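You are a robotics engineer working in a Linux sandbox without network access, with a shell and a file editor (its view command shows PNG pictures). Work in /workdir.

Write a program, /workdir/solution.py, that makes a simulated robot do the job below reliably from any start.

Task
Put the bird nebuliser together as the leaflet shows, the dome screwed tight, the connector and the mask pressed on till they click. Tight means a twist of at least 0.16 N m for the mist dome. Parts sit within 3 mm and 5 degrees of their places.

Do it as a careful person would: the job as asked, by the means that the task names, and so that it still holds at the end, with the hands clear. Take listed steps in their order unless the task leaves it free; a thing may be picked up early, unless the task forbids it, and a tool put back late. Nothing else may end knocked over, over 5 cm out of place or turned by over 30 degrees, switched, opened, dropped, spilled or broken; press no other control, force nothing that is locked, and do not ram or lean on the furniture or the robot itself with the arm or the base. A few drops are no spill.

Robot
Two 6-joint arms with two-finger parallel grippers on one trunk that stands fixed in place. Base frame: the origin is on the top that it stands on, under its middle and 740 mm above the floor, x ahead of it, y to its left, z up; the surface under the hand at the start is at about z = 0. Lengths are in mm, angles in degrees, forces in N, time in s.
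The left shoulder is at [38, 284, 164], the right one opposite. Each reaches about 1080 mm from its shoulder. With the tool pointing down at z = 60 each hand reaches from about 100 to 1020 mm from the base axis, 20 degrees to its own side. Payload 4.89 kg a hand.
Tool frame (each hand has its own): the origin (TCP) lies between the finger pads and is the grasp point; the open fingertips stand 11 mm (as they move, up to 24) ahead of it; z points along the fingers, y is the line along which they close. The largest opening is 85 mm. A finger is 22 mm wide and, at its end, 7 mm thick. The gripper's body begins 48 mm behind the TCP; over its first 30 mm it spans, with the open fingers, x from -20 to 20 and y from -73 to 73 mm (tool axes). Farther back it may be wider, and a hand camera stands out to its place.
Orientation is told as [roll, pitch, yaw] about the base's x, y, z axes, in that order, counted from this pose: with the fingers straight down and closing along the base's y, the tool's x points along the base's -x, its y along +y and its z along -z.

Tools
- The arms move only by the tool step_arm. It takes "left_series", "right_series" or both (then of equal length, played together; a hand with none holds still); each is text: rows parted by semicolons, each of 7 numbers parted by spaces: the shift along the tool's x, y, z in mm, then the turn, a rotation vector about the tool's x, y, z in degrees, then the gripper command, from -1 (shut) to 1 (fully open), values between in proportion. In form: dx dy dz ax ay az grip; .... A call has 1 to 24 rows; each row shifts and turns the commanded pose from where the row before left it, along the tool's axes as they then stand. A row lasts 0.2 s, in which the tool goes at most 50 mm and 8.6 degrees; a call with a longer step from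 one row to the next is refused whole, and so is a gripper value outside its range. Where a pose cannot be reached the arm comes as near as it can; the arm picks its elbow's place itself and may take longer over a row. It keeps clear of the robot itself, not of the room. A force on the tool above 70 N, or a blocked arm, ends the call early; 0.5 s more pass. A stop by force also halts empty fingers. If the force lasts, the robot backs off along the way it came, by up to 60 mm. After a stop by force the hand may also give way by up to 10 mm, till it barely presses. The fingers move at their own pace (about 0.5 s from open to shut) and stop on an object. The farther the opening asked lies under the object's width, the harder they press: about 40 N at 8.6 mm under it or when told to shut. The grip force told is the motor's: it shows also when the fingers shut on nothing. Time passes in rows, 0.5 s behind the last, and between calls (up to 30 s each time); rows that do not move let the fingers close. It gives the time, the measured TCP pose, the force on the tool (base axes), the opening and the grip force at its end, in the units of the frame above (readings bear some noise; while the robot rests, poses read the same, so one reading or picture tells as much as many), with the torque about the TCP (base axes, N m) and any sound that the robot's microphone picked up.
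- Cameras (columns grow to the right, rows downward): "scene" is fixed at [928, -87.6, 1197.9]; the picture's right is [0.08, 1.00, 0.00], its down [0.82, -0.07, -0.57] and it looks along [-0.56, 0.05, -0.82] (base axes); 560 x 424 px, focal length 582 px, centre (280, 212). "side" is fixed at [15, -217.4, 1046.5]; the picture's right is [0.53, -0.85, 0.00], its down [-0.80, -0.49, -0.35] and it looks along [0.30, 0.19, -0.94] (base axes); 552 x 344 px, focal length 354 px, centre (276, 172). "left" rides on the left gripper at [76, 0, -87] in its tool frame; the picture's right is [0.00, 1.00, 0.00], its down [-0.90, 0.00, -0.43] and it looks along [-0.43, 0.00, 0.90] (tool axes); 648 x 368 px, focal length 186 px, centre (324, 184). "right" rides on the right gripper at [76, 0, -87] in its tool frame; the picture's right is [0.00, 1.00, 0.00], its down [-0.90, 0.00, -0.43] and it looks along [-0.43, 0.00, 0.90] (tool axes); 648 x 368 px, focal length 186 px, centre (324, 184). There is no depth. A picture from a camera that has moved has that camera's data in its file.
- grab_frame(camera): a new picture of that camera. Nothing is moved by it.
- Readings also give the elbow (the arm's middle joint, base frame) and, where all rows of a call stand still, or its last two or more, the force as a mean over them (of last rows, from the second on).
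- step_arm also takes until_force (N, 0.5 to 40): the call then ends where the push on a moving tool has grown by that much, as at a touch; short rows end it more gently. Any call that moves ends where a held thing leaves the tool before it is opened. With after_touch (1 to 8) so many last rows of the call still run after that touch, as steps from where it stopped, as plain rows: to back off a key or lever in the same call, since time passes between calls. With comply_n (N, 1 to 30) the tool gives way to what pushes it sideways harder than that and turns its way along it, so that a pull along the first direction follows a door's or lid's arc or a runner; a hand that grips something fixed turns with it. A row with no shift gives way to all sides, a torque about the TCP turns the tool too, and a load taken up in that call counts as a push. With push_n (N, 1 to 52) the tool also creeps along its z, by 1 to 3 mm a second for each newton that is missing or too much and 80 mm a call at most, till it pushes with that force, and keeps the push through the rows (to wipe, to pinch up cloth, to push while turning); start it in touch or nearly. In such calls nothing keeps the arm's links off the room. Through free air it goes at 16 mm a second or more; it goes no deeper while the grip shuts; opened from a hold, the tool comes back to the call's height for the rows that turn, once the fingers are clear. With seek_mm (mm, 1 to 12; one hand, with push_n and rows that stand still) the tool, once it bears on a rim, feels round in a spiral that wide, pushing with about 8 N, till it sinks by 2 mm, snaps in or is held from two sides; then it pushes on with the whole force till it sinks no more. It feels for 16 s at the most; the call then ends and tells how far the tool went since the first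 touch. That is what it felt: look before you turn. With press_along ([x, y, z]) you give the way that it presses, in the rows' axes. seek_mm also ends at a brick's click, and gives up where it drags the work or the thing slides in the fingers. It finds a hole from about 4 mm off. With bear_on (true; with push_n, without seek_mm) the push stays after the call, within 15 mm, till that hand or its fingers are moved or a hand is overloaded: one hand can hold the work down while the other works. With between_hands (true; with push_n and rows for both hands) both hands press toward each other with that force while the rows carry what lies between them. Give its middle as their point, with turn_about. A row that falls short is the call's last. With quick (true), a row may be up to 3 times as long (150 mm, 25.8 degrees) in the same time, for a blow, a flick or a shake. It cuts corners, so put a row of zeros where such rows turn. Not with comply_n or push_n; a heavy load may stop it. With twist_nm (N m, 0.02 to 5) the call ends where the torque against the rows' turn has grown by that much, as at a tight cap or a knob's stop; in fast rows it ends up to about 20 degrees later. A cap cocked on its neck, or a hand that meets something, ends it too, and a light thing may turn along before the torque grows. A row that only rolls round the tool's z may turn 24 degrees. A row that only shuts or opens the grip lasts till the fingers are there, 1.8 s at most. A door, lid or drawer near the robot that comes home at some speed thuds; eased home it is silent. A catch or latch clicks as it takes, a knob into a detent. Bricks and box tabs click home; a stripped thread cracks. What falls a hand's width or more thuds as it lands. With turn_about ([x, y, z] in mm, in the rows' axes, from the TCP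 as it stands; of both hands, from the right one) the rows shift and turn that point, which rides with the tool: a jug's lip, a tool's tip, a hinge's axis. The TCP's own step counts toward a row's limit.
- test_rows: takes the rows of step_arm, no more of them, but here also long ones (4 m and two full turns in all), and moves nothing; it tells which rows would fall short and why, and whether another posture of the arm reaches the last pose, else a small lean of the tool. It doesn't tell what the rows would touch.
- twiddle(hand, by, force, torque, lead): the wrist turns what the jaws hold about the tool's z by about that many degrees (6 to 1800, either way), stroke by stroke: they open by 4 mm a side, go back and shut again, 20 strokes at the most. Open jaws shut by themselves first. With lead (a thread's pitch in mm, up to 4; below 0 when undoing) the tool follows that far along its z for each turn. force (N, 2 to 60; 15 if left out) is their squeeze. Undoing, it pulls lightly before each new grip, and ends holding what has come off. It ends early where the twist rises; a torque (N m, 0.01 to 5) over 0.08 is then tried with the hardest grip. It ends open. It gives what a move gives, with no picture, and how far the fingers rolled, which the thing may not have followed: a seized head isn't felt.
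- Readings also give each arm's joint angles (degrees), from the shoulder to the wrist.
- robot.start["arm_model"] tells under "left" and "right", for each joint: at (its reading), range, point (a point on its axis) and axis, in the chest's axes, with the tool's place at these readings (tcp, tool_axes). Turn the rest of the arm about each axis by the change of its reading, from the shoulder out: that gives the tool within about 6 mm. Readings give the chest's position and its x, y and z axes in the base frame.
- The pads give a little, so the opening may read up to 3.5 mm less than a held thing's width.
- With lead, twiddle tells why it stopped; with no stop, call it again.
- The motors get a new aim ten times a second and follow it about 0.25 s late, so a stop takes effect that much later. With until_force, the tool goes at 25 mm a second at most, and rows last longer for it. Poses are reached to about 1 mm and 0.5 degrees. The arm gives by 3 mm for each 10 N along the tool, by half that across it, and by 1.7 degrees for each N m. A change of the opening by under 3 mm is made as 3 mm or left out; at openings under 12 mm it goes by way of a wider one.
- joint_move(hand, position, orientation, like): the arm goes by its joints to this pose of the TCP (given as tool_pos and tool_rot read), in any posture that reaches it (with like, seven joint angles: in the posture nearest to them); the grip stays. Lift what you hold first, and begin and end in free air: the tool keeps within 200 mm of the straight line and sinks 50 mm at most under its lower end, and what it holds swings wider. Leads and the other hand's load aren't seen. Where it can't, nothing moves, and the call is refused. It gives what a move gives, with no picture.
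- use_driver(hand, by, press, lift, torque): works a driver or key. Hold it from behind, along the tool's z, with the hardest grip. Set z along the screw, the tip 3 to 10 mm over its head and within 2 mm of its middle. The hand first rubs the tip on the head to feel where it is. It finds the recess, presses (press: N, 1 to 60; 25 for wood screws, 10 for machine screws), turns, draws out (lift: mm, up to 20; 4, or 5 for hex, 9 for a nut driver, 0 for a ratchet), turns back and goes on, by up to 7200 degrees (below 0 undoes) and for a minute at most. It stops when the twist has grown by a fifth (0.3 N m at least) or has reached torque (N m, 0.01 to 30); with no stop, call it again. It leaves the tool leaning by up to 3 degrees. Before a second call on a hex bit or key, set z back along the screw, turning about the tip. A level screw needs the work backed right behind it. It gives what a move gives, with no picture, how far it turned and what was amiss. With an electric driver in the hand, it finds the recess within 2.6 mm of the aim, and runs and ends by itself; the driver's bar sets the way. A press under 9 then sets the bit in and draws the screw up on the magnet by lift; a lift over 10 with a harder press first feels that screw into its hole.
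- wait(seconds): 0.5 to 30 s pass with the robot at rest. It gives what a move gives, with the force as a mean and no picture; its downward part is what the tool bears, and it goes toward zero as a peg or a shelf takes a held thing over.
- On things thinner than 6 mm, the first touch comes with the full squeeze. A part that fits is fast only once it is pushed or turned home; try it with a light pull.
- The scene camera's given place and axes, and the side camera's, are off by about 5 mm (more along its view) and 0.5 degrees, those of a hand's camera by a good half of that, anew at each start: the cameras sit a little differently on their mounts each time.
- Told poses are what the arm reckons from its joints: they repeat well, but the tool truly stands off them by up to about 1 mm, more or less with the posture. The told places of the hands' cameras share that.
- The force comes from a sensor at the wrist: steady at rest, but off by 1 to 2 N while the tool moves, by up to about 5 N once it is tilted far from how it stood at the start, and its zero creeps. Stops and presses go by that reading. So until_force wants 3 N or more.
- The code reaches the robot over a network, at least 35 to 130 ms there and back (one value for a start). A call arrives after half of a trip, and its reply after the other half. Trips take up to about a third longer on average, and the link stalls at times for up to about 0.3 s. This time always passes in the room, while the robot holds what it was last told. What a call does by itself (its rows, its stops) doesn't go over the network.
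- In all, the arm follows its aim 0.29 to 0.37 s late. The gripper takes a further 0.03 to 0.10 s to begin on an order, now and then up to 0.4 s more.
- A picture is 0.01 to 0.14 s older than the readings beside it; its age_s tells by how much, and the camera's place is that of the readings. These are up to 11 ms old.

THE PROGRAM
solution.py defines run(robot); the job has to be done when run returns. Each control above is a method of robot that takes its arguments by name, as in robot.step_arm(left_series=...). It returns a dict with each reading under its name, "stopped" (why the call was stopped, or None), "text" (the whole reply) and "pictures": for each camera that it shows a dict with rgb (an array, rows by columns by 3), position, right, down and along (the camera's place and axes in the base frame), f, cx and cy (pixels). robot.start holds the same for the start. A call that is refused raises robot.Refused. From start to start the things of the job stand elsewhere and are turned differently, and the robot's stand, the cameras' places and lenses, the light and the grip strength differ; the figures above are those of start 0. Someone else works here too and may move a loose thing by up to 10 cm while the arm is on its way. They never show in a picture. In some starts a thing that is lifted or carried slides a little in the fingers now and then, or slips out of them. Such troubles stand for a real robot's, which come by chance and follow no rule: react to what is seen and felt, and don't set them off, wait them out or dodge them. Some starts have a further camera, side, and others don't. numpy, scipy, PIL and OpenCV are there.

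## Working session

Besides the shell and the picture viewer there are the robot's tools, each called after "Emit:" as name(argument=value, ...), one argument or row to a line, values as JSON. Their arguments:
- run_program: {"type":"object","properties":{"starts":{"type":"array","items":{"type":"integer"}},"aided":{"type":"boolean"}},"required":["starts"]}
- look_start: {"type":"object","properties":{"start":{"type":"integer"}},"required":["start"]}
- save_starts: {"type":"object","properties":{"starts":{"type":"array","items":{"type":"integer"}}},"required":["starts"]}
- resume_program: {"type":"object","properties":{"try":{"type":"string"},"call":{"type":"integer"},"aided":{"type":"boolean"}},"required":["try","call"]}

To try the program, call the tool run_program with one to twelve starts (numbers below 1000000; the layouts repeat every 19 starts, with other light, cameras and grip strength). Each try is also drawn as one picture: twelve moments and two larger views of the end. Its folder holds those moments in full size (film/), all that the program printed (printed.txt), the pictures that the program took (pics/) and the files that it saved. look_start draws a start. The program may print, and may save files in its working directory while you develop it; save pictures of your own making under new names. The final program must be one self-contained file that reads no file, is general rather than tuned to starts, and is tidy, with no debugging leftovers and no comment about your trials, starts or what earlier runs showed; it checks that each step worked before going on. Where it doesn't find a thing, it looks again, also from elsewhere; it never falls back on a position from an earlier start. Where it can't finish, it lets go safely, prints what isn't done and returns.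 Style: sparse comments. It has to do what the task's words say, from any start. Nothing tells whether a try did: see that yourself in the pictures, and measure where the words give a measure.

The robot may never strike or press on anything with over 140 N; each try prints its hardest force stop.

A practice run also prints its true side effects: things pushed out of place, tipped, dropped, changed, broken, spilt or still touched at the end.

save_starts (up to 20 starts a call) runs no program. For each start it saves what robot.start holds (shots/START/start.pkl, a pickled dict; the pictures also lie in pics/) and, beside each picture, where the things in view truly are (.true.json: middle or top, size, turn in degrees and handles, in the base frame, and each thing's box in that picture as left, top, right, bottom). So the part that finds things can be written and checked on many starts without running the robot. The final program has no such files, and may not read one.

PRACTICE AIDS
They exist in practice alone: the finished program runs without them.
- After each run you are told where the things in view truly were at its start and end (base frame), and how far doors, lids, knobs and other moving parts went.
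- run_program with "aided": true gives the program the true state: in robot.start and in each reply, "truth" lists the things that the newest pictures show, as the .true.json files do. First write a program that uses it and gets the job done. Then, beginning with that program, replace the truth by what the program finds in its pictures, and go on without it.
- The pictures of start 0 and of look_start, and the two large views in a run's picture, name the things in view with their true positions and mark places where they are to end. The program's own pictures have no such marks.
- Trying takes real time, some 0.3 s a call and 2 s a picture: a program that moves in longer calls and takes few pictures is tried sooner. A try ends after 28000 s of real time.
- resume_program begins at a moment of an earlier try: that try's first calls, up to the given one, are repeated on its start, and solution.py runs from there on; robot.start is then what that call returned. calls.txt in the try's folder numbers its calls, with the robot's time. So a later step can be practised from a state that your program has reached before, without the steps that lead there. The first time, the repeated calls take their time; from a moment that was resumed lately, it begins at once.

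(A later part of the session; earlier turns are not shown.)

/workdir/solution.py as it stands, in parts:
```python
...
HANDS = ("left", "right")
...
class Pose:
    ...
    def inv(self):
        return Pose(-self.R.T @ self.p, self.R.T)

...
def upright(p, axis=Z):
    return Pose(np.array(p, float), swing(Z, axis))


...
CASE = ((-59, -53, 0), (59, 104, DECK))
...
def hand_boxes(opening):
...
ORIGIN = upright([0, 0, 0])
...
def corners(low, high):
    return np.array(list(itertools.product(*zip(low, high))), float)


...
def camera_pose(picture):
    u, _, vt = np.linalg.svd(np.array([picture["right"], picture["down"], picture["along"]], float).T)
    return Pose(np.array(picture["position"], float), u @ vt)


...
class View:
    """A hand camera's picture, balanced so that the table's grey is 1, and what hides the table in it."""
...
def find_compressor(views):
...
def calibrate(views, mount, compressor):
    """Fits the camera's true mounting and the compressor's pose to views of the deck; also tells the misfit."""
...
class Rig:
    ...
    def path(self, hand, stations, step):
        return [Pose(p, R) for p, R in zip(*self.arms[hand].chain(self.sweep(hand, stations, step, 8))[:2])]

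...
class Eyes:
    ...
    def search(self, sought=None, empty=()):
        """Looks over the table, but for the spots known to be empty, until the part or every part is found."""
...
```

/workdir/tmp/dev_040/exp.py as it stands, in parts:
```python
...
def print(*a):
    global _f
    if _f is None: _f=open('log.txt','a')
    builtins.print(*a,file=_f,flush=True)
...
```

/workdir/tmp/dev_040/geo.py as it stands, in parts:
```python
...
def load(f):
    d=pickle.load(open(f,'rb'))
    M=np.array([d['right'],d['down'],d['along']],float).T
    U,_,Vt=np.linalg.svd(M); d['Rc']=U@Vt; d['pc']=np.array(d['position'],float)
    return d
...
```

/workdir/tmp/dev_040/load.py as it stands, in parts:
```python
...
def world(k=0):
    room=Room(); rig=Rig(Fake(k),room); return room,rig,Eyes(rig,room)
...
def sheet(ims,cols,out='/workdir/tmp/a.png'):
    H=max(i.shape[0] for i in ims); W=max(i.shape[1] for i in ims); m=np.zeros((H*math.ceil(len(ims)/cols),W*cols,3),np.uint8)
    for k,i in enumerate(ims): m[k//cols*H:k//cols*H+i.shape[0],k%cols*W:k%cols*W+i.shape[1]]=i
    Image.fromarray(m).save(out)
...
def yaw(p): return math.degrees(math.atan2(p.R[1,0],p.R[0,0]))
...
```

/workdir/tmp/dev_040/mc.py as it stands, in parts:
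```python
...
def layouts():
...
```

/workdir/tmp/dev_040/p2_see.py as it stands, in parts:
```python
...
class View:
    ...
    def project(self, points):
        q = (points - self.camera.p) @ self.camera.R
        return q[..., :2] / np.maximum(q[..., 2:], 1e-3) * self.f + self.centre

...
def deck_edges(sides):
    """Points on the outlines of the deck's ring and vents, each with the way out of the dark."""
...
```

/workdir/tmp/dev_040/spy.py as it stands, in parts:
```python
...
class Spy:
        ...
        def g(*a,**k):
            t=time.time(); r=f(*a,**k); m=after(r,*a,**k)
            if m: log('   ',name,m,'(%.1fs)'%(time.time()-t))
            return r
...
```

```bash
cd /workdir && cp tmp/final_040.py solution.py && ls runs | sed 's/_start.*//' | uniq -c | tr '\n' ' '; cat > tmp/calset.py <<'E'
exec(open('/workdir/dev/mc.py').read().split("if __name__")[0])
import json,re
L=layouts()
def pic(f):
    d=json.load(open(f)); d['rgb']=np.array(Image.open(f[:-5]+'.png').convert('RGB')); return d
def cases():
    out=[]; seen=set()
    for run in sorted(glob.glob('/workdir/runs/*_start*'))[::-1]:
        n,k=map(int,re.findall(r'\d+',os.path.basename(run)))
        if n<20 or n in (33,34,35,39) or (k in seen and k!=134): continue
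        fs=[f for f in sorted(glob.glob(run+'/pics/*.json')) if re.search(r'\d+_(left|right).json',f) and not os.path.basename(f).startswith('000')]
        if len(fs)<12: continue
        hs=''.join(re.search(r'_(l|r)',os.path.basename(f)).group(1) for f in fs)
        m=re.match(r'^(....)(l{4,})(r{4})',hs)
        if not m: print('skip',run,hs[:20]); continue
        seen.add(k); out.append(dict(run=os.path.basename(run),k=k,over=fs[:4],left=fs[4:8],right=fs[m.start(3):m.end(3)],extra=len(m.group(2))-4,true=L[k%19]['unit']))
    return out
room,rig,eyes=world(0)
def mk(f,grey=None):
    h='left' if 'left' in os.path.basename(f) else 'right'; d=pic(f)
    tool=camera_pose(d)@eyes.lens[h].inv(); boxes=[((-20,-38,-104),(20,38,-57))]+hand_boxes(85)[4:]
    body=[corners((-52,-52,0),(52,52,85)),corners((330,-500,0),(800,500,268))] if grey is None else [corners((-52,-52,0),(52,52,85)),LEAF@np.array([(x,y,z) for x,z in ((-3,0),(150,272),(198,0)) for y in (-214,214)])]
    v=View(d,ORIGIN,[tool@corners(*b) for b in boxes],body[:1] if grey is None else body,[] if grey is None else [UNIT@corners(*CASE)],grey); v.raw=d; v.tool=tool; v.hand=h; return v
def views(c):
    global LEAF,UNIT
    LEAF=Pose(*L[c['k']%19]['leaflet']); UNIT=upright(c['true'])
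    over=[mk(f) for f in c['over']]; g={v.hand:v.grey for v in over}
    return over,{h:[mk(f,g[h]) for f in c[h]] for h in HANDS}
def rv(p): return Rotation.from_matrix(p.R).as_rotvec(degrees=True)
E
cat > tmp/cal1.py <<'E'
exec(open('/workdir/tmp/calset.py').read())
C=cases(); print(len(C)); res={}
for c in C:
    over,cl=views(c); u=find_compressor(over); s='%s x%d guess %s %.1f'%(c['run'],c['extra'],(u.p-c['true'])[:2],yaw(u)); res[c['run']]=dict(guess=(u.p,u.R))
    for h in HANDS:
        m,b,sh=calibrate(cl[h],ORIGIN,u); s+=' | %s m %s %s u %s %.2f'%(h[0],m.p.round(1),rv(m).round(1),(b.p-c['true']).round(1),sh)
        res[c['run']][h]=(m.p,m.R,b.p,b.R,sh)
        if sh>0.8: u=b
    print(s,flush=True)
pickle.dump(res,open('/workdir/tmp/cal1.pkl','wb'))
E
python3 tmp/cal1.py > tmp/cal1.txt; cut -c1-230 tmp/cal1.txt
```

```text
      1 002       1 003       1 004       1 005       1 006       1 007       1 008       1 009       1 010       1 011       1 012       1 013       1 014       1 015       1 016      10 017       9 018       1 019       1 020       1 021       6 022      12 023      12 024       4 025      12 026       8 027      12 028      12 029      12 030       4 031      12 032       1 033       1 034       1 035       8 036       8 037       6 038       1 039      12 040      12 041       1 042 skip /workdir/runs/042_start134 rllrlllllllllrlrllll
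124
041_start143 x0 guess [ 0.   -0.53] 0.0 | l m [-3.4  0.5 -7.8] [0.1 0.2 0.2] u [0.4 0.3 0.8] 1.00 | r m [-1.   2.9 -3.7] [0.1 0.1 0.4] u [ 0.3 -0.5  0.9] 0.99
041_start142 x0 guess [-0.73 -2.  ] 0.0 | l m [-0.3  2.  -1.8] [-0.   0.2  0.3] u [-0.2 -0.7  0.7] 0.96 | r m [-1.5 -0.2 -0.5] [ 0.4  0.2 -0.2] u [-0.9 -0.1  0.8] 0.99
041_start141 x0 guess [-2.73 -1.06] 1.8 | l m [ 1.5 -1.6  4.7] [-0.3 -0.  -0.3] u [ 1.2 -0.3  1. ] 0.99 | r m [ 1.  -1.3  1.8] [-0.7 -0.2 -0.1] u [ 0.  -0.7 -0.5] 0.97
041_start140 x0 guess [ 2.   -2.73] 1.8 | l m [-2.4 -2.1  0.5] [-0.1 -0.2  0. ] u [ 0.4 -0.1  0.4] 0.99 | r m [ 0.6  3.3 -5. ] [0.1 0.2 0.1] u [ 0.2 -0.6  0.5] 0.99
041_start139 x0 guess [ 1.27 -0.53] 0.0 | l m [-3. -0.  4.] [-0.  -0.1  0.1] u [-0.6  0.   0.6] 0.99 | r m [-0.6 -0.2 -5.1] [ 0.2  0.  -0. ] u [-0.2  0.7  0.7] 0.99
041_start138 x0 guess [ 1.47 -1.27] -1.8 | l m [ 0.7 -2.3  1.3] [-0.4 -0.3  0.8] u [ 0.7 -0.2  0.2] 0.99 | r m [-2.6 -0.6 -5. ] [0.  0.2 0. ] u [-0.6 -0.1  0.9] 0.99
041_start137 x0 guess [1.47 3.67] 0.0 | l m [ 0.1  0.3 -2.8] [ 0.2 -0.3  0.3] u [0.1 0.1 0.8] 1.00 | r m [-3.2 -0.2 -0.3] [-0.  -0.1 -0.1] u [ 0.1 -0.5  0.6] 0.99
041_start136 x0 guess [-2.2  -1.06] -1.8 | l m [-0.1 -0.2 -0.2] [-0.5 -0.1  0.7] u [-0.5 -0.9  0.5] 0.99 | r m [1.2 0.8 3.8] [-0.   0.2 -0.6] u [-0.4 -0.3 -0.3] 0.97
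041_start135 x0 guess [1.47 1.47] 0.0 | l m [-1.9  0.2 -1.8] [-0.1  0.  -0.1] u [-0.8 -0.3 -0.1] 1.00 | r m [-0.7 -2.7 -4.2] [ 0.1 -0.   0.1] u [ 0.  -0.2  0. ] 0.99
041_start134 x0 guess [ 0.   -5.47] 0.0 | l m [ 4.8 -0.5  6.4] [-0.  0.  0.] u [ 1.7 -7.   0.5] 0.90 | r m [ 3.6 -0.1 -5.2] [-0.3  0.  -0.3] u [-0.2  0.4  0.3] 0.99
041_start133 x0 guess [ 0.   -1.47] 1.8 | l m [-0.1  1.8  0.2] [0.3 0.2 0.1] u [-0.2 -0.5  1.3] 0.99 | r m [ 0.1 -0.6 -1.5] [ 0.1 -0.2  0.1] u [-0.2 -0.1  0.9] 0.98
041_start132 x0 guess [-1.47  1.47] 1.8 | l m [-3.2  2.2  1. ] [0.  0.1 0.3] u [-0.4 -0.2  0.6] 0.99 | r m [ 2.3 -2.2  4.6] [-0.1  0.2 -0.1] u [-0.1  0.5  0.3] 0.99
040_start131 x0 guess [ 2.74 -3.47] 1.8 | l m [ 1.3 -2.6 -2.6] [-0.5  0.5 -1.5] u [ 0.3 -0.1  0.1] 0.97 | r m [1.1 1.3 1.4] [-0.1  0.1  0. ] u [-0.2 -0.3  1.1] 0.99
040_start130 x0 guess [-0.2  -0.53] -1.8 | l m [ 0.4 -2.9  2.6] [-0.3  0.   0.1] u [-0.1  0.7  0.5] 0.99 | r m [-0.7 -1.5  1.8] [-0.  -0.2  0. ] u [0.1 0.3 0.4] 0.99
040_start129 x0 guess [-1.47 -6.73] 0.0 | l m [2.3 1.9 4.9] [ 0.1 -0.1  0.3] u [-0.4 -0.8  0.6] 0.99 | r m [ 2.  -1.4 -2.9] [-0.2  0.1  0.2] u [-0.2 -0.4  0.1] 0.99
040_start128 x0 guess [ 4.2  -1.27] 1.8 | l m [-0.6  0.2 -4.2] [0.1 0.1 0.1] u [-0.4 -0.3  0.6] 0.99 | r m [ 0.  -4.6 -5.3] [-0.3  0.2 -0.8] u [-0.4  0.1  0.2] 0.99
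040_start127 x0 guess [2.53 1.47] -1.8 | l m [ 0.2 -0.7 -1.4] [-0.2  0.3 -0.8] u [0.4 0.5 0.1] 0.99 | r m [-3.5  0.7 -6.8] [-0.1 -0.  -0. ] u [0.8 0.3 0.9] 0.99
040_start126 x0 guess [ 2.73 -1.8 ] 0.0 | l m [ 1.  -1.8 -2.1] [ 0.2  0.2 -0.1] u [-0.1  0.2  0.5] 0.99 | r m [ 0.7 -2.6 -0.3] [ 0.3 -0.5 -0.2] u [ 0.  -0.2  0.8] 0.99
040_start125 x0 guess [1.27 0.2 ] -1.8 | l m [1.9 0.2 2.3] [0.3 0.2 0.4] u [0.1 0.1 0.6] 0.99 | r m [ 1.6  0.9 -1.5] [ 0.1  0.1 -0.7] u [0.  0.2 1.4] 0.99
040_start124 x0 guess [-1.47  0.73] 0.0 | l m [0.6 1.7 3.6] [ 0.5 -0.1  0.2] u [-0.9  0.1  1.9] 0.98 | r m [-1.7 -1.3  1.5] [ 0.2 -0.3  0.4] u [-0.7 -0.4  0.6] 0.99
040_start123 x0 guess [-3.67  5.14] 0.0 | l m [ 0.1 -1.4  4.7] [-0.1 -0.2 -0.3] u [0.  0.2 0.6] 1.00 | r m [-0.7  0.6  5.7] [ 0.2 -0.   0.1] u [-0.3  0.8  1.8] 0.99
040_start122 x0 guess [1.47 0.2 ] 1.8 | l m [ 0.3 -0.2 -5. ] [-0.3 -0.   0.1] u [-0.  -0.5  0.2] 0.99 | r m [-0.8 -3.   1.1] [-0.1 -0.2  0.2] u [ 0.1 -0.3  0.4] 0.99
040_start121 x0 guess [ 2.   -2.73] 0.0 | l m [-1.1 -2.1  8.3] [-0.1  0.  -0.6] u [-0.1  0.9  0.7] 0.99 | r m [ 0.2 -3.8 -0.7] [0.1 0.  0.4] u [ 0.5 -0.1  0.4] 0.99
040_start120 x0 guess [ 1.27 -3.47] 0.0 | l m [-0.2 -3.1  6.1] [-0.1  0.1 -0.1] u [-0.1  0.7  0. ] 0.99 | r m [ 0.2 -1.6  0.9] [-0.4  0.2 -0. ] u [ 0.2  0.1 -0.1] 0.99
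038_start107 x0 guess [ 1.47 -3.06] 0.0 | l m [1.9 0.8 5.2] [ 0.1 -0.  -0.2] u [-0.5  0.   0.8] 0.99 | r m [ 0.6 -0.1 -1.8] [-0.   0.1 -0.9] u [ 0.2 -0.4 -0. ] 0.97
038_start105 x0 guess [ 1.47 -0.53] 0.0 | l m [-0.9 -0.8 -0.6] [-0.1  0.1 -0.2] u [-0.5  0.2  0.6] 0.99 | r m [ 0.3 -1.3 -3.6] [-0.3  0.2 -0.1] u [ 0.4  0.3 -0.2] 0.99
038_start104 x0 guess [ 3.47 -2.  ] 1.8 | l m [ 3.2 -0.8 -3.4] [ 0.1 -0.   0.4] u [0.2 0.1 0.8] 0.99 | r m [ 2.8 -0.7 -2.3] [-0.2 -0.3 -0.2] u [-0.1  0.1  0.6] 0.99
038_start102 x0 guess [-2.2  -2.73] -1.8 | l m [-1.1  1.1  1.4] [-0.3  0.5 -0.6] u [0.5 0.1 0.2] 0.99 | r m [ 1.  -3.9  1.3] [-0.2  0.2  0. ] u [-0.2 -0.1  0.5] 0.98
038_start101 x0 guess [-3.8   0.94] 0.0 | l m [ 0.3 -1.9 -1.2] [-0.5  0.3 -0.5] u [-0.1 -0.9  0.1] 0.99 | r m [-0.6  1.1  4.1] [-0.4  0.1 -0.2] u [0.  0.4 0.5] 0.97
038_start100 x0 guess [0.  0.2] 0.0 | l m [-1.   1.5 -3.8] [ 0.3 -0.  -0.7] u [ 0.2 -0.4  0.6] 0.99 | r m [ 1.9  1.5 -2.7] [-0.2  0.2 -0.5] u [-0.3  0.2  0.2] 0.99
037_start99 x0 guess [-2.73 -0.74] -1.8 | l m [1.3 0.3 4.1] [ 0.1 -0.2 -0.2] u [-0.8  0.1  0.7] 0.99 | r m [-2.6 -1.5  2.6] [ 0.  -0.3  0.1] u [-0.1  0.3  0.7] 0.99
037_start96 x0 guess [-1.47 -1.27] 0.0 | l m [-2.2 -1.7  5.2] [-0.1 -0.1  0.2] u [0.9 0.1 1. ] 0.99 | r m [-0.9  2.3  0.4] [0.  0.1 0. ] u [ 0.1 -0.8  0.8] 0.99
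037_start112 x0 guess [-3.14  4.33] -1.8 | l m [-1.3 -2.7 -3.1] [-0.2 -0.6 -0.6] u [-0.2  0.4  0.1] 1.00 | r m [ 0.8 -2.3  6.1] [-0.5 -0.2  0.2] u [0.1 0.  0.2] 0.99
037_start111 x0 guess [-0.2  -3.47] 0.0 | l m [-0.9 -2.9 -0.5] [-0.3  0.2 -0.5] u [ 0.4 -0.4  0.2] 0.99 | r m [0.5 2.1 2.9] [-0.3  0.2 -0.3] u [-0.3 -0.7  0.1] 0.99
037_start108 x0 guess [ 1.27 -1.47] 0.0 | l m [ 0.7 -3.2 -2.8] [-0.2 -0.2 -0.1] u [ 0.1 -0.1  0.3] 0.98 | r m [1.1 2.8 2.5] [-0.2  0.  -0. ] u [-0.   0.  -0.5] 0.99
037_start106 x0 guess [-1.67  0.2 ] 1.8 | l m [-0.6  2.  -0.4] [-0.2  0.1  0.5] u [0.3 0.3 0.6] 0.99 | r m [-0.8  1.5  1.7] [ 0.  -0.2  0.4] u [-0.6 -0.5  0.3] 0.97
037_start103 x0 guess [-4.2   3.14] 0.0 | l m [ 1.3  0.  -0.7] [-0.2 -0.2  0. ] u [-0.1 -0.4  0.1] 0.99 | r m [-2.7  0.9  5.1] [-0.3  0.1 -0.1] u [-0.8  0.1  0. ] 0.99
036_start119 x0 guess [-1.47  0.2 ] 0.0 | l m [ 2.1 -2.6 -1.3] [ 0.1 -0.6  0.6] u [-0.7  0.7  1.1] 0.99 | r m [-1.2  3.  -3.3] [-0.1  0.3 -0.7] u [ 0.3 -0.2  1. ] 0.97
036_start118 x0 guess [1.47 5.8 ] 0.0 | l m [-2.2  2.2 -0.6] [-0.  -0.6  0.5] u [-0.7  0.   1.3] 0.99 | r m [-0.3 -0.9  2.2] [ 0.1 -0.7 -0.2] u [ 0.4 -0.4  1. ] 0.99
036_start117 x0 guess [0.53 0.2 ] 1.8 | l m [-2.9 -1.9 -0.8] [-0.3 -0.2  0.1] u [ 0.  -0.1  0.5] 0.99 | r m [-0.   0.6 -0.8] [-0.1  0.4 -0.1] u [ 0.7 -0.6  0.3] 0.97
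036_start116 x0 guess [ 1.47 -1.47] 1.8 | l m [ 1.3 -1.5 -1.6] [-0.4  0.1  0.3] u [ 0.4 -0.1  0.6] 0.99 | r m [ 0.7 -1.6 -0.3] [ 0.1 -0.  -0. ] u [-0.1 -0.7  1. ] 1.00
036_start115 x0 guess [-1.47  1.67] 1.8 | l m [-1.6  1.  -2.3] [-0.4 -0.2  0.6] u [-0.4 -1.1  0.5] 0.99 | r m [-1.5 -0.6  2.1] [-0.1  0.1 -0.1] u [-0.6 -0.1 -0.4] 1.00
036_start114 x0 guess [1.47 0.  ] -1.8 | l m [0.7 1.2 0.1] [ 0.2 -0.1  0.2] u [-0.4  0.7  0.7] 1.00 | r m [1.  0.2 0.5] [ 0.1  0.3 -0.4] u [1.  0.8 0.7] 0.99
036_start113 x0 guess [0. 0.] -1.8 | l m [-2.  -0.7  1.1] [-0.2 -0.4  0.2] u [-0.5 -0.4  0.6] 0.98 | r m [-0.   0.6  1.4] [-0.   0.  -0.1] u [0.2 0.3 0.4] 1.00
032_start110 x0 guess [-2.73 -4.  ] -1.8 | l m [-0.8 -0.3  5.5] [-0.3  0.3 -0.1] u [ 0.2 -0.   0.4] 0.98 | r m [0.3 0.4 1.9] [ 0.2 -0.1  0.2] u [-0.2  0.2  0.5] 0.98
032_start109 x0 guess [-1.47  0.2 ] 0.0 | l m [ 0.8 -1.7  1.1] [-0.3  0.1 -0. ] u [ 0.2 -0.6 -0.1] 0.99 | r m [0.4 0.  5.4] [-0.2  0.1 -0.1] u [ 0.3 -0.5 -0.2] 0.99
031_start98 x0 guess [-2.2  0.2] -1.8 | l m [-0.5  0.6  5.4] [-0.  -0.3  0.6] u [-0.1 -0.2  0.6] 0.97 | r m [-3.7 -0.8  1.3] [-0.3  0.3 -0.2] u [ 0.1 -0.4 -0.2] 0.95
031_start97 x0 guess [ 0.   -2.73] 1.8 | l m [-3.2 -2.1 -2.7] [-0.3  0.4 -0.2] u [-0.1 -0.   0.7] 0.99 | r m [ 0.1  0.1 -2.6] [ 0.  -0.1  0.8] u [-0.7 -0.8  0.5] 0.98
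030_start95 x0 guess [-4.2   5.67] 0.0 | l m [ 1.3  2.4 -6.5] [ 0.  -0.5  0.3] u [-0.5 -0.4  0.1] 1.00 | r m [-2.6  3.3  7.9] [0.1 0.1 0.2] u [-0.8 -0.3  0.2] 0.99
030_start94 x0 guess [-2.73 -1.47] 0.0 | l m [-1.8 -4.4  3.2] [-0.1  0.2  0. ] u [-0.3 -0.3  0.3] 1.00 | r m [-0.6  3.   6.9] [-0.1  0.5 -0.4] u [ 1.1 -0.8  1.1] 0.96
030_start93 x0 guess [-0.2 -2. ] 0.0 | l m [ 3.4 -0.4 -6.5] [-0.3  0.  -0.6] u [-0.5  0.7  0.5] 0.99 | r m [-1.5  4.1  0.8] [-0.2  0.  -0.1] u [ 0.5 -0.1 -0.4] 0.98
030_start92 x0 guess [ 2.53 -3.47] 0.0 | l m [ 3.1 -1.   1.7] [-0.  -0.3 -0.1] u [-0.3 -0.1  1.4] 0.99 | r m [ 0.5 -0.6 -8.3] [ 0.1 -0.1  0. ] u [-0.8 -0.   0.2] 0.96
030_start91 x0 guess [ 0.   -1.27] 1.8 | l m [ 1.6 -2.2 -2.3] [-0.5 -0.2 -0. ] u [-0.5 -0.6  0.3] 0.99 | r m [3.  1.  1.8] [ 0.  -0.2 -0. ] u [0.2 0.9 0.3] 0.99
030_start90 x0 guess [ 1.47 -1.27] 1.8 | l m [-1.4  1.1 -0.8] [0.2 0.  0.3] u [ 0.1 -0.9  1. ] 0.99 | r m [ 1.   0.3 -3.2] [ 0.2 -0.2  0. ] u [-0.6  0.   0.9] 0.99
030_start89 x0 guess [-2.33  0.  ] 1.8 | l m [-1.3  0.6 -1.6] [-0.2  0.3 -1.4] u [1.3 0.1 0.3] 0.99 | r m [0.8 3.3 1.7] [-0.3  0.3  0.2] u [-0.1  0.4  0.8] 0.98
030_start88 x0 guess [ 5.67 -3.27] 0.0 | l m [-1.3 -1.6 -2.1] [-0.3  0.4 -0.2] u [0.5 0.6 0.3] 0.99 | r m [-0.2 -1.3 -9.8] [ 0.2 -0.1  0. ] u [-0.5 -0.4  0.4] 0.99
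030_start87 x0 guess [ 1.27 -1.27] 0.0 | l m [-0.2  0.1 -5.9] [0.1 0.2 0. ] u [-0.1 -0.3  0.5] 0.99 | r m [ 1.6  1.9 -0.3] [-0.1  0.2 -0.6] u [ 0.3 -0.  -0.1] 0.97
030_start86 x0 guess [2.73 3.67] 1.8 | l m [-4.3 -2.2 -2.3] [-0.3 -0.2  0. ] u [-0.4  0.1  0.2] 1.00 | r m [ 0.6 -2.2 -3.3] [ 0.  -0.2  0.1] u [0.4 0.5 1. ] 0.99
030_start85 x0 guess [-3.67  0.73] 0.0 | l m [-2.9 -3.   3.1] [-0.1  0.   0.3] u [-0.9 -0.   0.6] 0.99 | r m [-2.8  4.6  1.6] [ 0.3  0.4 -0.1] u [-0.1  0.1  0.4] 0.98
030_start84 x0 guess [-4.2   1.67] 1.8 | l m [-0.4  1.6  0.5] [-0.4  0.2 -0.1] u [-0.4 -0.8  0.2] 0.99 | r m [-2.8  1.5  3.5] [-0.3  0.  -0.1] u [0.2 0.4 0.1] 0.98
029_start83 x0 guess [-3.67  2.73] 0.0 | l m [-1.6  1.8 -0.1] [-0.5  0.  -0.3] u [-0.3 -0.4  0.1] 1.00 | r m [-2.3  0.9  5.7] [ 0.1  0.  -0.2] u [-0.5  0.1 -0. ] 0.99
029_start82 x0 guess [-3.8  -3.47] 1.8 | l m [0.6 1.  2.5] [-0.4  0.2 -0. ] u [-0.5  0.1  0.6] 0.97 | r m [-2.1  2.3  1.1] [ 0.1  0.2 -0. ] u [-0.6  0.2  1.1] 0.98
029_start81 x0 guess [0.  0.2] 0.0 | l m [-1.5  1.4  1.3] [-0.1  0.1  0.1] u [-0.4 -0.2  0.3] 0.99 | r m [-1.3 -1.5 -1.3] [-0.1 -0.1 -0.1] u [-0.4 -0.1  0.2] 1.00
029_start80 x0 guess [ 0.21 -3.47] 1.8 | l m [ 3.  -1.2  1.3] [-0.1 -0.3  0.1] u [ 0.1 -0.4  0.5] 0.99 | r m [4.  1.7 7.9] [ 0.1 -0.5  0.8] u [-0.6 -0.8  0.1] 0.99
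029_start79 x0 guess [-0.94  3.8 ] 0.0 | l m [-0.6 -2.3 -3.1] [-0.3 -0.4  0.6] u [-0.5 -0.1 -0.1] 0.99 | r m [-1.6 -2.2  1. ] [-0.3 -0.3  0.1] u [ 0.5 -0.5  0.3] 0.97
029_start78 x0 guess [0.   2.73] -1.8 | l m [-2.8 -2.1  3.6] [-0.1 -0.4  0.1] u [0.1 0.3 1. ] 1.00 | r m [-1.1  0.   3.4] [-0.1 -0.1 -0. ] u [ 0.2 -0.3  0.7] 0.99
029_start77 x0 guess [ 0.   -2.53] 1.8 | l m [ 0.8  0.5 -2. ] [ 0.2  0.1 -0.1] u [-0.9 -0.1  1.4] 0.99 | r m [ 0.   2.2 -4.4] [-0.  -0.1 -0.1] u [ 0.6 -0.2  0.2] 0.99
029_start76 x0 guess [ 0.   -2.73] -1.8 | l m [0.1 0.1 3.3] [ 0.1  0.2 -0.1] u [-0.3 -0.7  0.3] 0.99 | r m [ 0.7  0.5 -2.8] [-0.  -0.2  0.1] u [0.2 0.3 0.5] 0.99
029_start75 x0 guess [-4.2   1.47] 0.0 | l m [-2.2  0.4 -0.3] [-0.4 -0.  -0.6] u [ 0.1  0.1 -0.1] 0.98 | r m [-0.1  3.7  1.8] [-0.1  0.1  0. ] u [-0.2 -0.1  0.5] 0.99
029_start74 x0 guess [-3.8   0.73] 1.8 | l m [-0.8  1.8 -3.5] [-0.3  0.3 -0.7] u [0.6 0.1 0.5] 0.99 | r m [0.4 2.6 4.1] [-0.2  0.3 -0.1] u [0.4 0.3 0.9] 0.99
029_start73 x0 guess [2.53 4.33] -1.8 | l m [-2.  -1.9 -2.5] [-0.1 -0.4 -0.1] u [-1.1 -0.2  0.4] 0.98 | r m [ 1.2 -2.4  4.3] [ 0.  -0.4 -0.1] u [-0.6  1.2  0.2] 0.97
029_start72 x0 guess [ 0.   -1.06] 1.8 | l m [-1.5  1.5 -1.1] [-0.2  0.3 -0.1] u [ 0.4 -0.2  0.3] 0.99 | r m [-1.2 -0.5 -2.3] [-0.1  0.3 -0.5] u [-0.  -0.6  0.2] 0.99
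028_start71 x0 guess [ 0.   -2.53] 0.0 | l m [ 2.  -0.9 -0.7] [-0.1 -0.   0.4] u [ 0.5 -0.1  0.4] 0.99 | r m [ 0.4  2.7 -4.4] [-0.1 -0.3 -0.1] u [-0.5 -0.  -0.4] 0.98
028_start70 x0 guess [ 1.27 -1.26] -1.8 | l m [ 0.7 -2.9  3.3] [-0.  -0.3 -0.1] u [-0.1  0.   0.3] 0.99 | r m [ 0.8  0.8 -0. ] [ 0.2  0.2 -0.1] u [ 0.6 -0.2 -0.2] 0.96
028_start69 x0 guess [ 0.   -8.94] 0.0 | l m [1.4 3.3 4.8] [ 0.4  0.3 -0.3] u [-0.1 -0.2  0.8] 0.99 | r m [-2.5  0.2 -5.2] [-0.1  0.2 -0.1] u [0.3 0.2 0.6] 0.99
028_start68 x0 guess [-0.2  -2.53] 1.8 | l m [ 0.2 -3.2  0.8] [-0.3  0.1 -0.1] u [-0.8  0.3  0.5] 0.99 | r m [-0.4  0.6 -3.8] [-0.1  0.   0.6] u [-0.4 -0.9 -0.1] 0.99
028_start67 x0 guess [0.   0.94] 0.0 | l m [ 1.7 -0.9 -0.4] [ 0.1 -0.3  0.5] u [0.2 0.1 1.1] 0.99 | r m [-0.1 -0.6  2.4] [-0.1 -0.5  0.6] u [-0.3 -0.2  0.5] 0.99
028_start66 x0 guess [-2.2   0.73] -1.8 | l m [ 0.6 -0.1  2.5] [-0.5 -0.2  0.2] u [ 0.   0.4 -0. ] 0.99 | r m [-0.5  3.1 -2.7] [ 0.  -0.2 -0. ] u [0.3 0.1 0.7] 0.93
028_start65 x0 guess [-2.73  1.67] 1.8 | l m [-2.5 -1.5  1.6] [-0.1  0.  -0.4] u [ 0.2 -0.5  0.9] 0.99 | r m [ 1.8 -2.4  3.7] [-0.3 -0.4 -0. ] u [-0.1 -0.4  0.7] 0.99
028_start64 x0 guess [ 0.53 -1.47] 0.0 | l m [ 1.9  2.9 -3.4] [ 0.1  0.3 -0.4] u [-0.5  0.4  0.9] 0.99 | r m [5.1 0.3 2.2] [ 0.5 -1.2  1.4] u [-0.7 -0.3 -0.2] 0.99
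028_start63 x0 guess [-1.67 -0.53] 1.8 | l m [-1.  -1.   1.7] [ 0.  -0.   0.1] u [ 0.  -0.3  0.6] 0.99 | r m [-1.7 -1.4  2.4] [-0.   0.2 -0.1] u [ 0.1 -0.5 -0.2] 0.99
028_start62 x0 guess [1.47 0.2 ] 1.8 | l m [-0.7 -0.7 -1.5] [-0.1 -0.  -0.1] u [ 0.6 -0.1  0.7] 0.99 | r m [-3.3 -0.6 -4.3] [-0.4  0.1 -0.2] u [ 0.5 -0.3 -0.3] 0.99
028_start61 x0 guess [ 1.47 -2.  ] 0.0 | l m [ 0.  -3.3 -2. ] [-0.1 -0.2  0.7] u [ 0.4 -0.2  0.7] 0.97 | r m [-0.4 -0.8  2.2] [-0.5 -0.1  0.3] u [-0.1 -0.7  0.1] 0.99
028_start60 x0 guess [-3.67  0.2 ] 0.0 | l m [ 2.3 -1.4  5.2] [-0.6  0.4  0.5] u [0.  0.4 0.1] 0.99 | r m [0.7 0.9 3.2] [-0.  -0.4  0.3] u [ 0.5 -0.4  0.1] 0.99
026_start55 x0 guess [ 1.27 -3.47] 1.8 | l m [ 0.9 -1.5  0.9] [ 0.3  0.4 -0.6] u [ 0.7 -0.1  0.9] 0.99 | r m [2.1 0.6 8.1] [-0.  -0.1  0.1] u [ 0.  -0.4 -0.1] 0.96
026_start48 x0 guess [-2.73 -0.53] 1.8 | l m [-0.6 -0.1 -0.5] [-0.3 -0.   0.7] u [-0.4 -0.1  0.2] 0.99 | r m [2.1 0.2 2.5] [-0.3 -0.3  0.6] u [-1.1  0.3  0.3] 0.98
026_start47 x0 guess [-2.2   0.94] 0.0 | l m [ 1.1 -1.9  1.2] [-0.1  0.1 -0.2] u [-0.1 -0.2  0.3] 0.99 | r m [-2.3 -1.3  2.1] [-0.3 -0.   0. ] u [0.1 0.4 0.3] 0.99
026_start46 x0 guess [-1.47 -2.53] 1.8 | l m [ 0.8  0.5 -0.5] [-0.3  0.2  0.3] u [-0.9  0.4  0. ] 0.99 | r m [-1.2  1.1 -1.1] [-0.3  0.2 -0.2] u [0.2 0.2 0. ] 0.99
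026_start45 x0 guess [ 0.53 -4.2 ] -1.8 | l m [ 0.  -2.7  5.6] [ 0.1  0.1 -0.2] u [ 0.2 -0.1  0.6] 0.99 | r m [-2.5  2.9 -6.5] [ 0.1  0.2 -0.2] u [ 0.2 -0.5  0.8] 0.99
026_start44 x0 guess [1.27 2.2 ] 1.8 | l m [ 0.7 -2.6 -3.3] [-0.4 -0.2 -0.6] u [ 0.4 -0.2  0.2] 0.99 | r m [-1.6 -0.2  6.6] [ 0.3  0.3 -0.6] u [ 0.6 -0.4  1.2] 0.93
026_start43 x0 guess [ 1.47 -2.53] -1.8 | l m [-1.5 -0.6  2.5] [-0.1  0.1 -0.1] u [ 0.5 -0.3  0.3] 0.99 | r m [ 6.1 -1.4  6.6] [ 0.   0.3 -0.1] u [ 0.3 -0.4 -0.3] 0.99
026_start42 x0 guess [ 1.47 -2.  ] -1.8 | l m [ 3.1 -1.2 -0.5] [ 0.1 -0.3  0.6] u [-0.5  0.2  0.4] 0.99 | r m [ 2.8 -1.7  6. ] [ 0.1 -0.4  0.3] u [-0.  -0.8  0.7] 0.99
026_start41 x0 guess [ 0.53 -1.27] -3.7 | l m [ 2.  -1.7  2.5] [ 0.2 -0.1 -0.1] u [-0.2 -0.2  0.4] 0.99 | r m [ 1.3 -1.3  3.9] [-0.3  0.   0.1] u [ 0.6 -0.2 -0.2] 0.99
026_start40 x0 guess [5.67 1.47] -1.8 | l m [-2.  -2.5 -1.4] [0.3 0.  0.4] u [-0.4  0.3  0.9] 0.99 | r m [-0.3 -5.7  3.3] [-0.  -0.1 -0.1] u [0.2 0.2 0.7] 0.99
026_start39 x0 guess [-5.67  2.93] 1.8 | l m [-2.2 -0.3  5.9] [-0.2 -0.2 -0.1] u [-0.1 -0.1  0.5] 0.99 | r m [-2.4  4.   3.3] [0.1 0.1 0. ] u [-0.9 -0.2  1.3] 0.99
026_start38 x0 guess [ 1.47 -2.73] -1.8 | l m [ 0.2 -2.   0. ] [-0.1  0.1 -0.1] u [ 0.3 -0.   0.8] 0.99 | r m [-0.  -0.6 -1.7] [0.1 0.1 0.1] u [-0.2 -0.4  0.6] 0.99
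024_start37 x0 guess [ 0.  -4.2] 0.0 | l m [ 2.4  0.1 -1.1] [-0.4  0.3 -0. ] u [ 0.  -0.4  0.5] 0.99 | r m [-1.3  1.7 -4.7] [0.1 0.3 0.1] u [-0.1 -0.   0.3] 0.99
024_start36 x0 guess [ 1.27 -3.26] 0.0 | l m [ 2.3 -0.6  4.2] [-0.  -0.1 -0.1] u [0.2 0.4 0.8] 0.99 | r m [-0.2  0.5 -4.2] [-0.1 -0.3 -0.1] u [ 0.1 -0.5  0.4] 0.99
024_start35 x0 guess [ 1.27 -4.73] 0.0 | l m [ 2.6 -1.9 -5.8] [-0.4 -0.2  0.4] u [ 0.  -0.1  0.6] 1.00 | r m [ 1.   1.  -1.5] [-0.   0.5 -0.5] u [ 0.4 -0.7  0.5] 0.96
024_start33 x0 guess [ 0. -4.] 1.8 | l m [ 2.4 -1.3  0.7] [ 0.1  0.1 -0.1] u [-0.6 -0.6  1. ] 1.00 | r m [ 4.6 -0.8  0.7] [-0.1 -0.2 -0.2] u [-0.4  0.3  0.1] 0.99
024_start31 x0 guess [ 0.   -0.33] 0.0 | l m [ 3.4  1.3 -8.7] [-0.   0.2 -0.7] u [ 0.6 -0.4  0.6] 0.99 | r m [3.1 0.2 5.8] [ 0.1 -0.  -0. ] u [-0.3  0.   0.9] 0.99
024_start30 x0 guess [1.27 0.2 ] 0.0 | l m [-0.1  1.4 -1. ] [ 0.4 -0.1  0.7] u [-0.1  0.6  0.6] 0.98 | r m [-0.5  3.4 -3. ] [-0.  -0.4  0.5] u [-0.1 -0.2  1.6] 0.98
024_start29 x0 guess [-1.47 -3.47] 0.0 | l m [1.9 0.5 3.2] [-0.3 -0.   0.3] u [-0.   0.3  0.9] 0.99 | r m [ 1.5 -1.1  1.5] [ 0.4 -0.3  0.3] u [-0.5 -0.3  0.2] 0.98
024_start28 x0 guess [-3.67  2.2 ] 1.8 | l m [0.3 0.9 0.1] [-0.2  0.2  0.2] u [-0.   0.4  0.5] 0.99 | r m [-0.   0.4  4.8] [-0.3 -0.  -0.1] u [-0.  -0.1  0.2] 0.98
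024_start26 x0 guess [ 0.53 -5.67] 0.0 | l m [ 0.5 -2.2  8.3] [-0.1 -0.1  0.1] u [-0.  -0.2  1.1] 0.99 | r m [-1.6  0.1 -6.3] [0.  0.1 0.2] u [-0.7  0.8  0.6] 0.99
024_start25 x0 guess [ 1.27 -3.47] 1.8 | l m [ 1.3 -2.  -4.8] [-0.5 -0.2 -0.2] u [-0.2 -0.1  0.3] 0.99 | r m [ 2.9 -0.4 -4.3] [ 0.  -0.2 -0.1] u [-0.2 -0.7  0.1] 0.97
024_start23 x0 guess [ 1.47 -3.47] 1.8 | l m [ 2.9 -1.5 -2. ] [0.  0.4 0.2] u [-0.3  0.8  0.2] 0.99 | r m [1.8 0.9 3.7] [ 0.1 -0.   0.1] u [-0.  -0.3  0.2] 0.99
024_start20 x0 guess [-4.2  -1.27] -1.8 | l m [-1.7  2.7  1.5] [-0.1  0.3  0.5] u [-0.5 -0.2  1.2] 0.99 | r m [0.4 0.1 1.8] [-0.4 -0.1 -0.2] u [-0.  -0.  -0.5] 0.99
023_start9 x0 guess [-2.2  2.2] -1.8 | l m [-1.6 -3.9 -1. ] [-0.4  0.   0.2] u [-0.1 -0.3  0.1] 0.99 | r m [ 3.5 -1.6  4.7] [-0.4 -0.6  0. ] u [-0.1  0.   0.6] 0.99
023_start8 x0 guess [1.47 0.2 ] -1.8 | l m [ 0.1 -1.4  0.9] [-0.3  0.  -0.1] u [0.2 0.4 0. ] 0.99 | r m [-1.8  0.3 -7.1] [-0.3 -0.1 -0.6] u [ 0.6  0.  -0. ] 1.00
023_start7 x0 guess [-2.2   1.47] 0.0 | l m [-1.1 -0.3  4.7] [-0.3 -0.5 -0.7] u [ 0.1 -0.   0.2] 0.99 | r m [-1.2 -3.4  1.2] [ 0.1 -0.6  0.8] u [-0.6 -0.2  0.6] 0.99
023_start6 x0 guess [ 2.53 -0.53] -1.8 | l m [ 0.3 -3.1 -4. ] [ 0.2 -0.  -0.1] u [ 1.1 -0.2  0.6] 0.99 | r m [-0.8  1.6  3. ] [0.3 0.1 0. ] u [ 0.8 -0.4  0.6] 0.99
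023_start4 x0 guess [ 1.47 -3.47] 1.8 | l m [ 1.  -3.9  2. ] [-0.1 -0.   0.5] u [-0.5 -0.2  0. ] 1.00 | r m [-0.4  2.2 -0. ] [-0.2 -0.1  0.1] u [-1.   0.4  0.1] 0.99
023_start2 x0 guess [0. 0.] 0.0 | l m [-3.1 -1.3  7.5] [-0.3 -0.1  0.1] u [-0.9 -0.4  0.1] 0.99 | r m [-1.3 -3.4 -6.7] [-0.3 -0.2  0. ] u [-0.2  0.3  0.1] 0.99
023_start15 x0 guess [-1.47 -2.53] 0.0 | l m [-2.7  0.1 -2.4] [-0.3 -0.2  0.5] u [-0.3  0.   0.2] 1.00 | r m [ 3.2  3.2 -4.2] [-0.  -0.1 -0.2] u [-0.1 -0.1  0.7] 0.99
023_start14 x0 guess [ 0.   -1.27] 0.0 | l m [-0.1 -0.4  2.2] [-0.4  0.1  0.3] u [-0.1  0.2  0. ] 0.99 | r m [ 0.3 -2.2  0.5] [-0.2 -0.1 -0. ] u [ 0.5 -0.2  0.1] 0.99
023_start13 x0 guess [1.27 1.47] 0.0 | l m [ 0.4 -0.5 -1.3] [ 0.   0.3 -0.2] u [0.2 0.1 0.8] 0.99 | r m [-0.7  0.5 -1.3] [-0.2  0.  -0.6] u [-0.1 -0.1  0.2] 0.99
023_start12 x0 guess [ 2.94 -1.8 ] 1.8 | l m [ 0.3 -2.6 -4. ] [-0.2  0.3 -0.1] u [ 0.2 -0.2  0.3] 0.98 | r m [ 0.2 -2.  -1.3] [-0.1 -0.1 -0.2] u [ 0.1 -0.4 -0.1] 0.99
023_start11 x0 guess [-0.2 -4. ] 1.8 | l m [-0.5 -2.7  1.6] [-0.3  0.   0.1] u [-0.1  0.   0.2] 0.99 | r m [ 2.2  2.7 -3.4] [-0.3  0.4 -0.3] u [0.3 0.3 0. ] 0.99
023_start10 x0 guess [-1.47 -0.53] -1.8 | l m [ 1.4 -0.4  0. ] [-0.2 -0.1  0.1] u [-0.7  0.3  0.8] 1.00 | r m [-3.5  1.9 -3. ] [0.  0.2 0.1] u [0.2 0.2 0.4] 0.99
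022_start5 x0 guess [1.47 0.2 ] 0.0 | l m [-0.1  0.6  2. ] [0.1 0.1 0.1] u [0.  0.1 0.9] 1.00 | r m [ 1.3 -0.9 -0.2] [ 0.1 -0.1 -0.5] u [0.6 0.4 1.1] 0.99
022_start3 x0 guess [2.  0.2] 1.8 | l m [-1.5  1.4 -6.9] [ 0.2  0.2 -0. ] u [-0.7 -0.5  0.7] 0.99 | r m [-0.5 -2.  -5.2] [-0.3  0.2 -0.9] u [0.3 0.4 0.7] 0.98
022_start0 x0 guess [-2.73  1.47] 1.8 | l m [-2.6  0.2  4. ] [ 0.   0.1 -0.1] u [ 0.3 -1.   1.3] 0.99 | r m [-4.5 -0.4  3.6] [-0.1  0.3 -0.6] u [0.2 0.2 0.9] 1.00
021_start1 x0 guess [-1.47  0.2 ] 1.8 | l m [-1.5 -0.1  0.1] [-0.4 -0.   0.8] u [-0.4 -0.3 -0.2] 1.00 | r m [-1.4 -3.  -3.2] [-0.4 -0.2  0.1] u [-0.8 -0.   0.2] 0.99
```

```bash
cd /workdir && cat > tmp/cal2.py <<'E'
exec(open('/workdir/tmp/calset.py').read())
c=[c for c in cases() if c['k']==134][0]; over,cl=views(c); u=find_compressor(over); ims=[]
for g in (u,upright(c['true'])):
    m,b,sh=calibrate(cl['left'],ORIGIN,g); print(m.p,rv(m),b.p-c['true'],sh)
    for v in cl['left']:
        v.camera=v.told@m; pts,ways=deck_edges(True); uv=v.project(b@pts); ctr=(uv.min(0)+uv.max(0))/2; o=(ctr-110).astype(int); S=2
        im=cv2.resize(cv2.warpAffine(v.raw['rgb'],np.float32([[1,0,-o[0]],[0,1,-o[1]]]),(220,220)),None,fx=S,fy=S,interpolation=cv2.INTER_CUBIC)
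        for p in uv: cv2.circle(im,tuple(np.round((p-o+.5)*S-.5).astype(int).tolist()),1,(255,0,0),-1)
        ims.append(im)
sheet(ims,4)
E
python3 tmp/cal2.py
```

```text
skip /workdir/runs/042_start134 rllrlllllllllrlrllll
[ 4.8  -0.51  6.44] [-0.03  0.03  0.02] [ 1.75 -7.04  0.46] 0.9004329004329005
[-1.96  0.53  7.56] [-0.17 -0.16  0.58] [-0.53 -0.18  0.44] 0.9943977591036415
```

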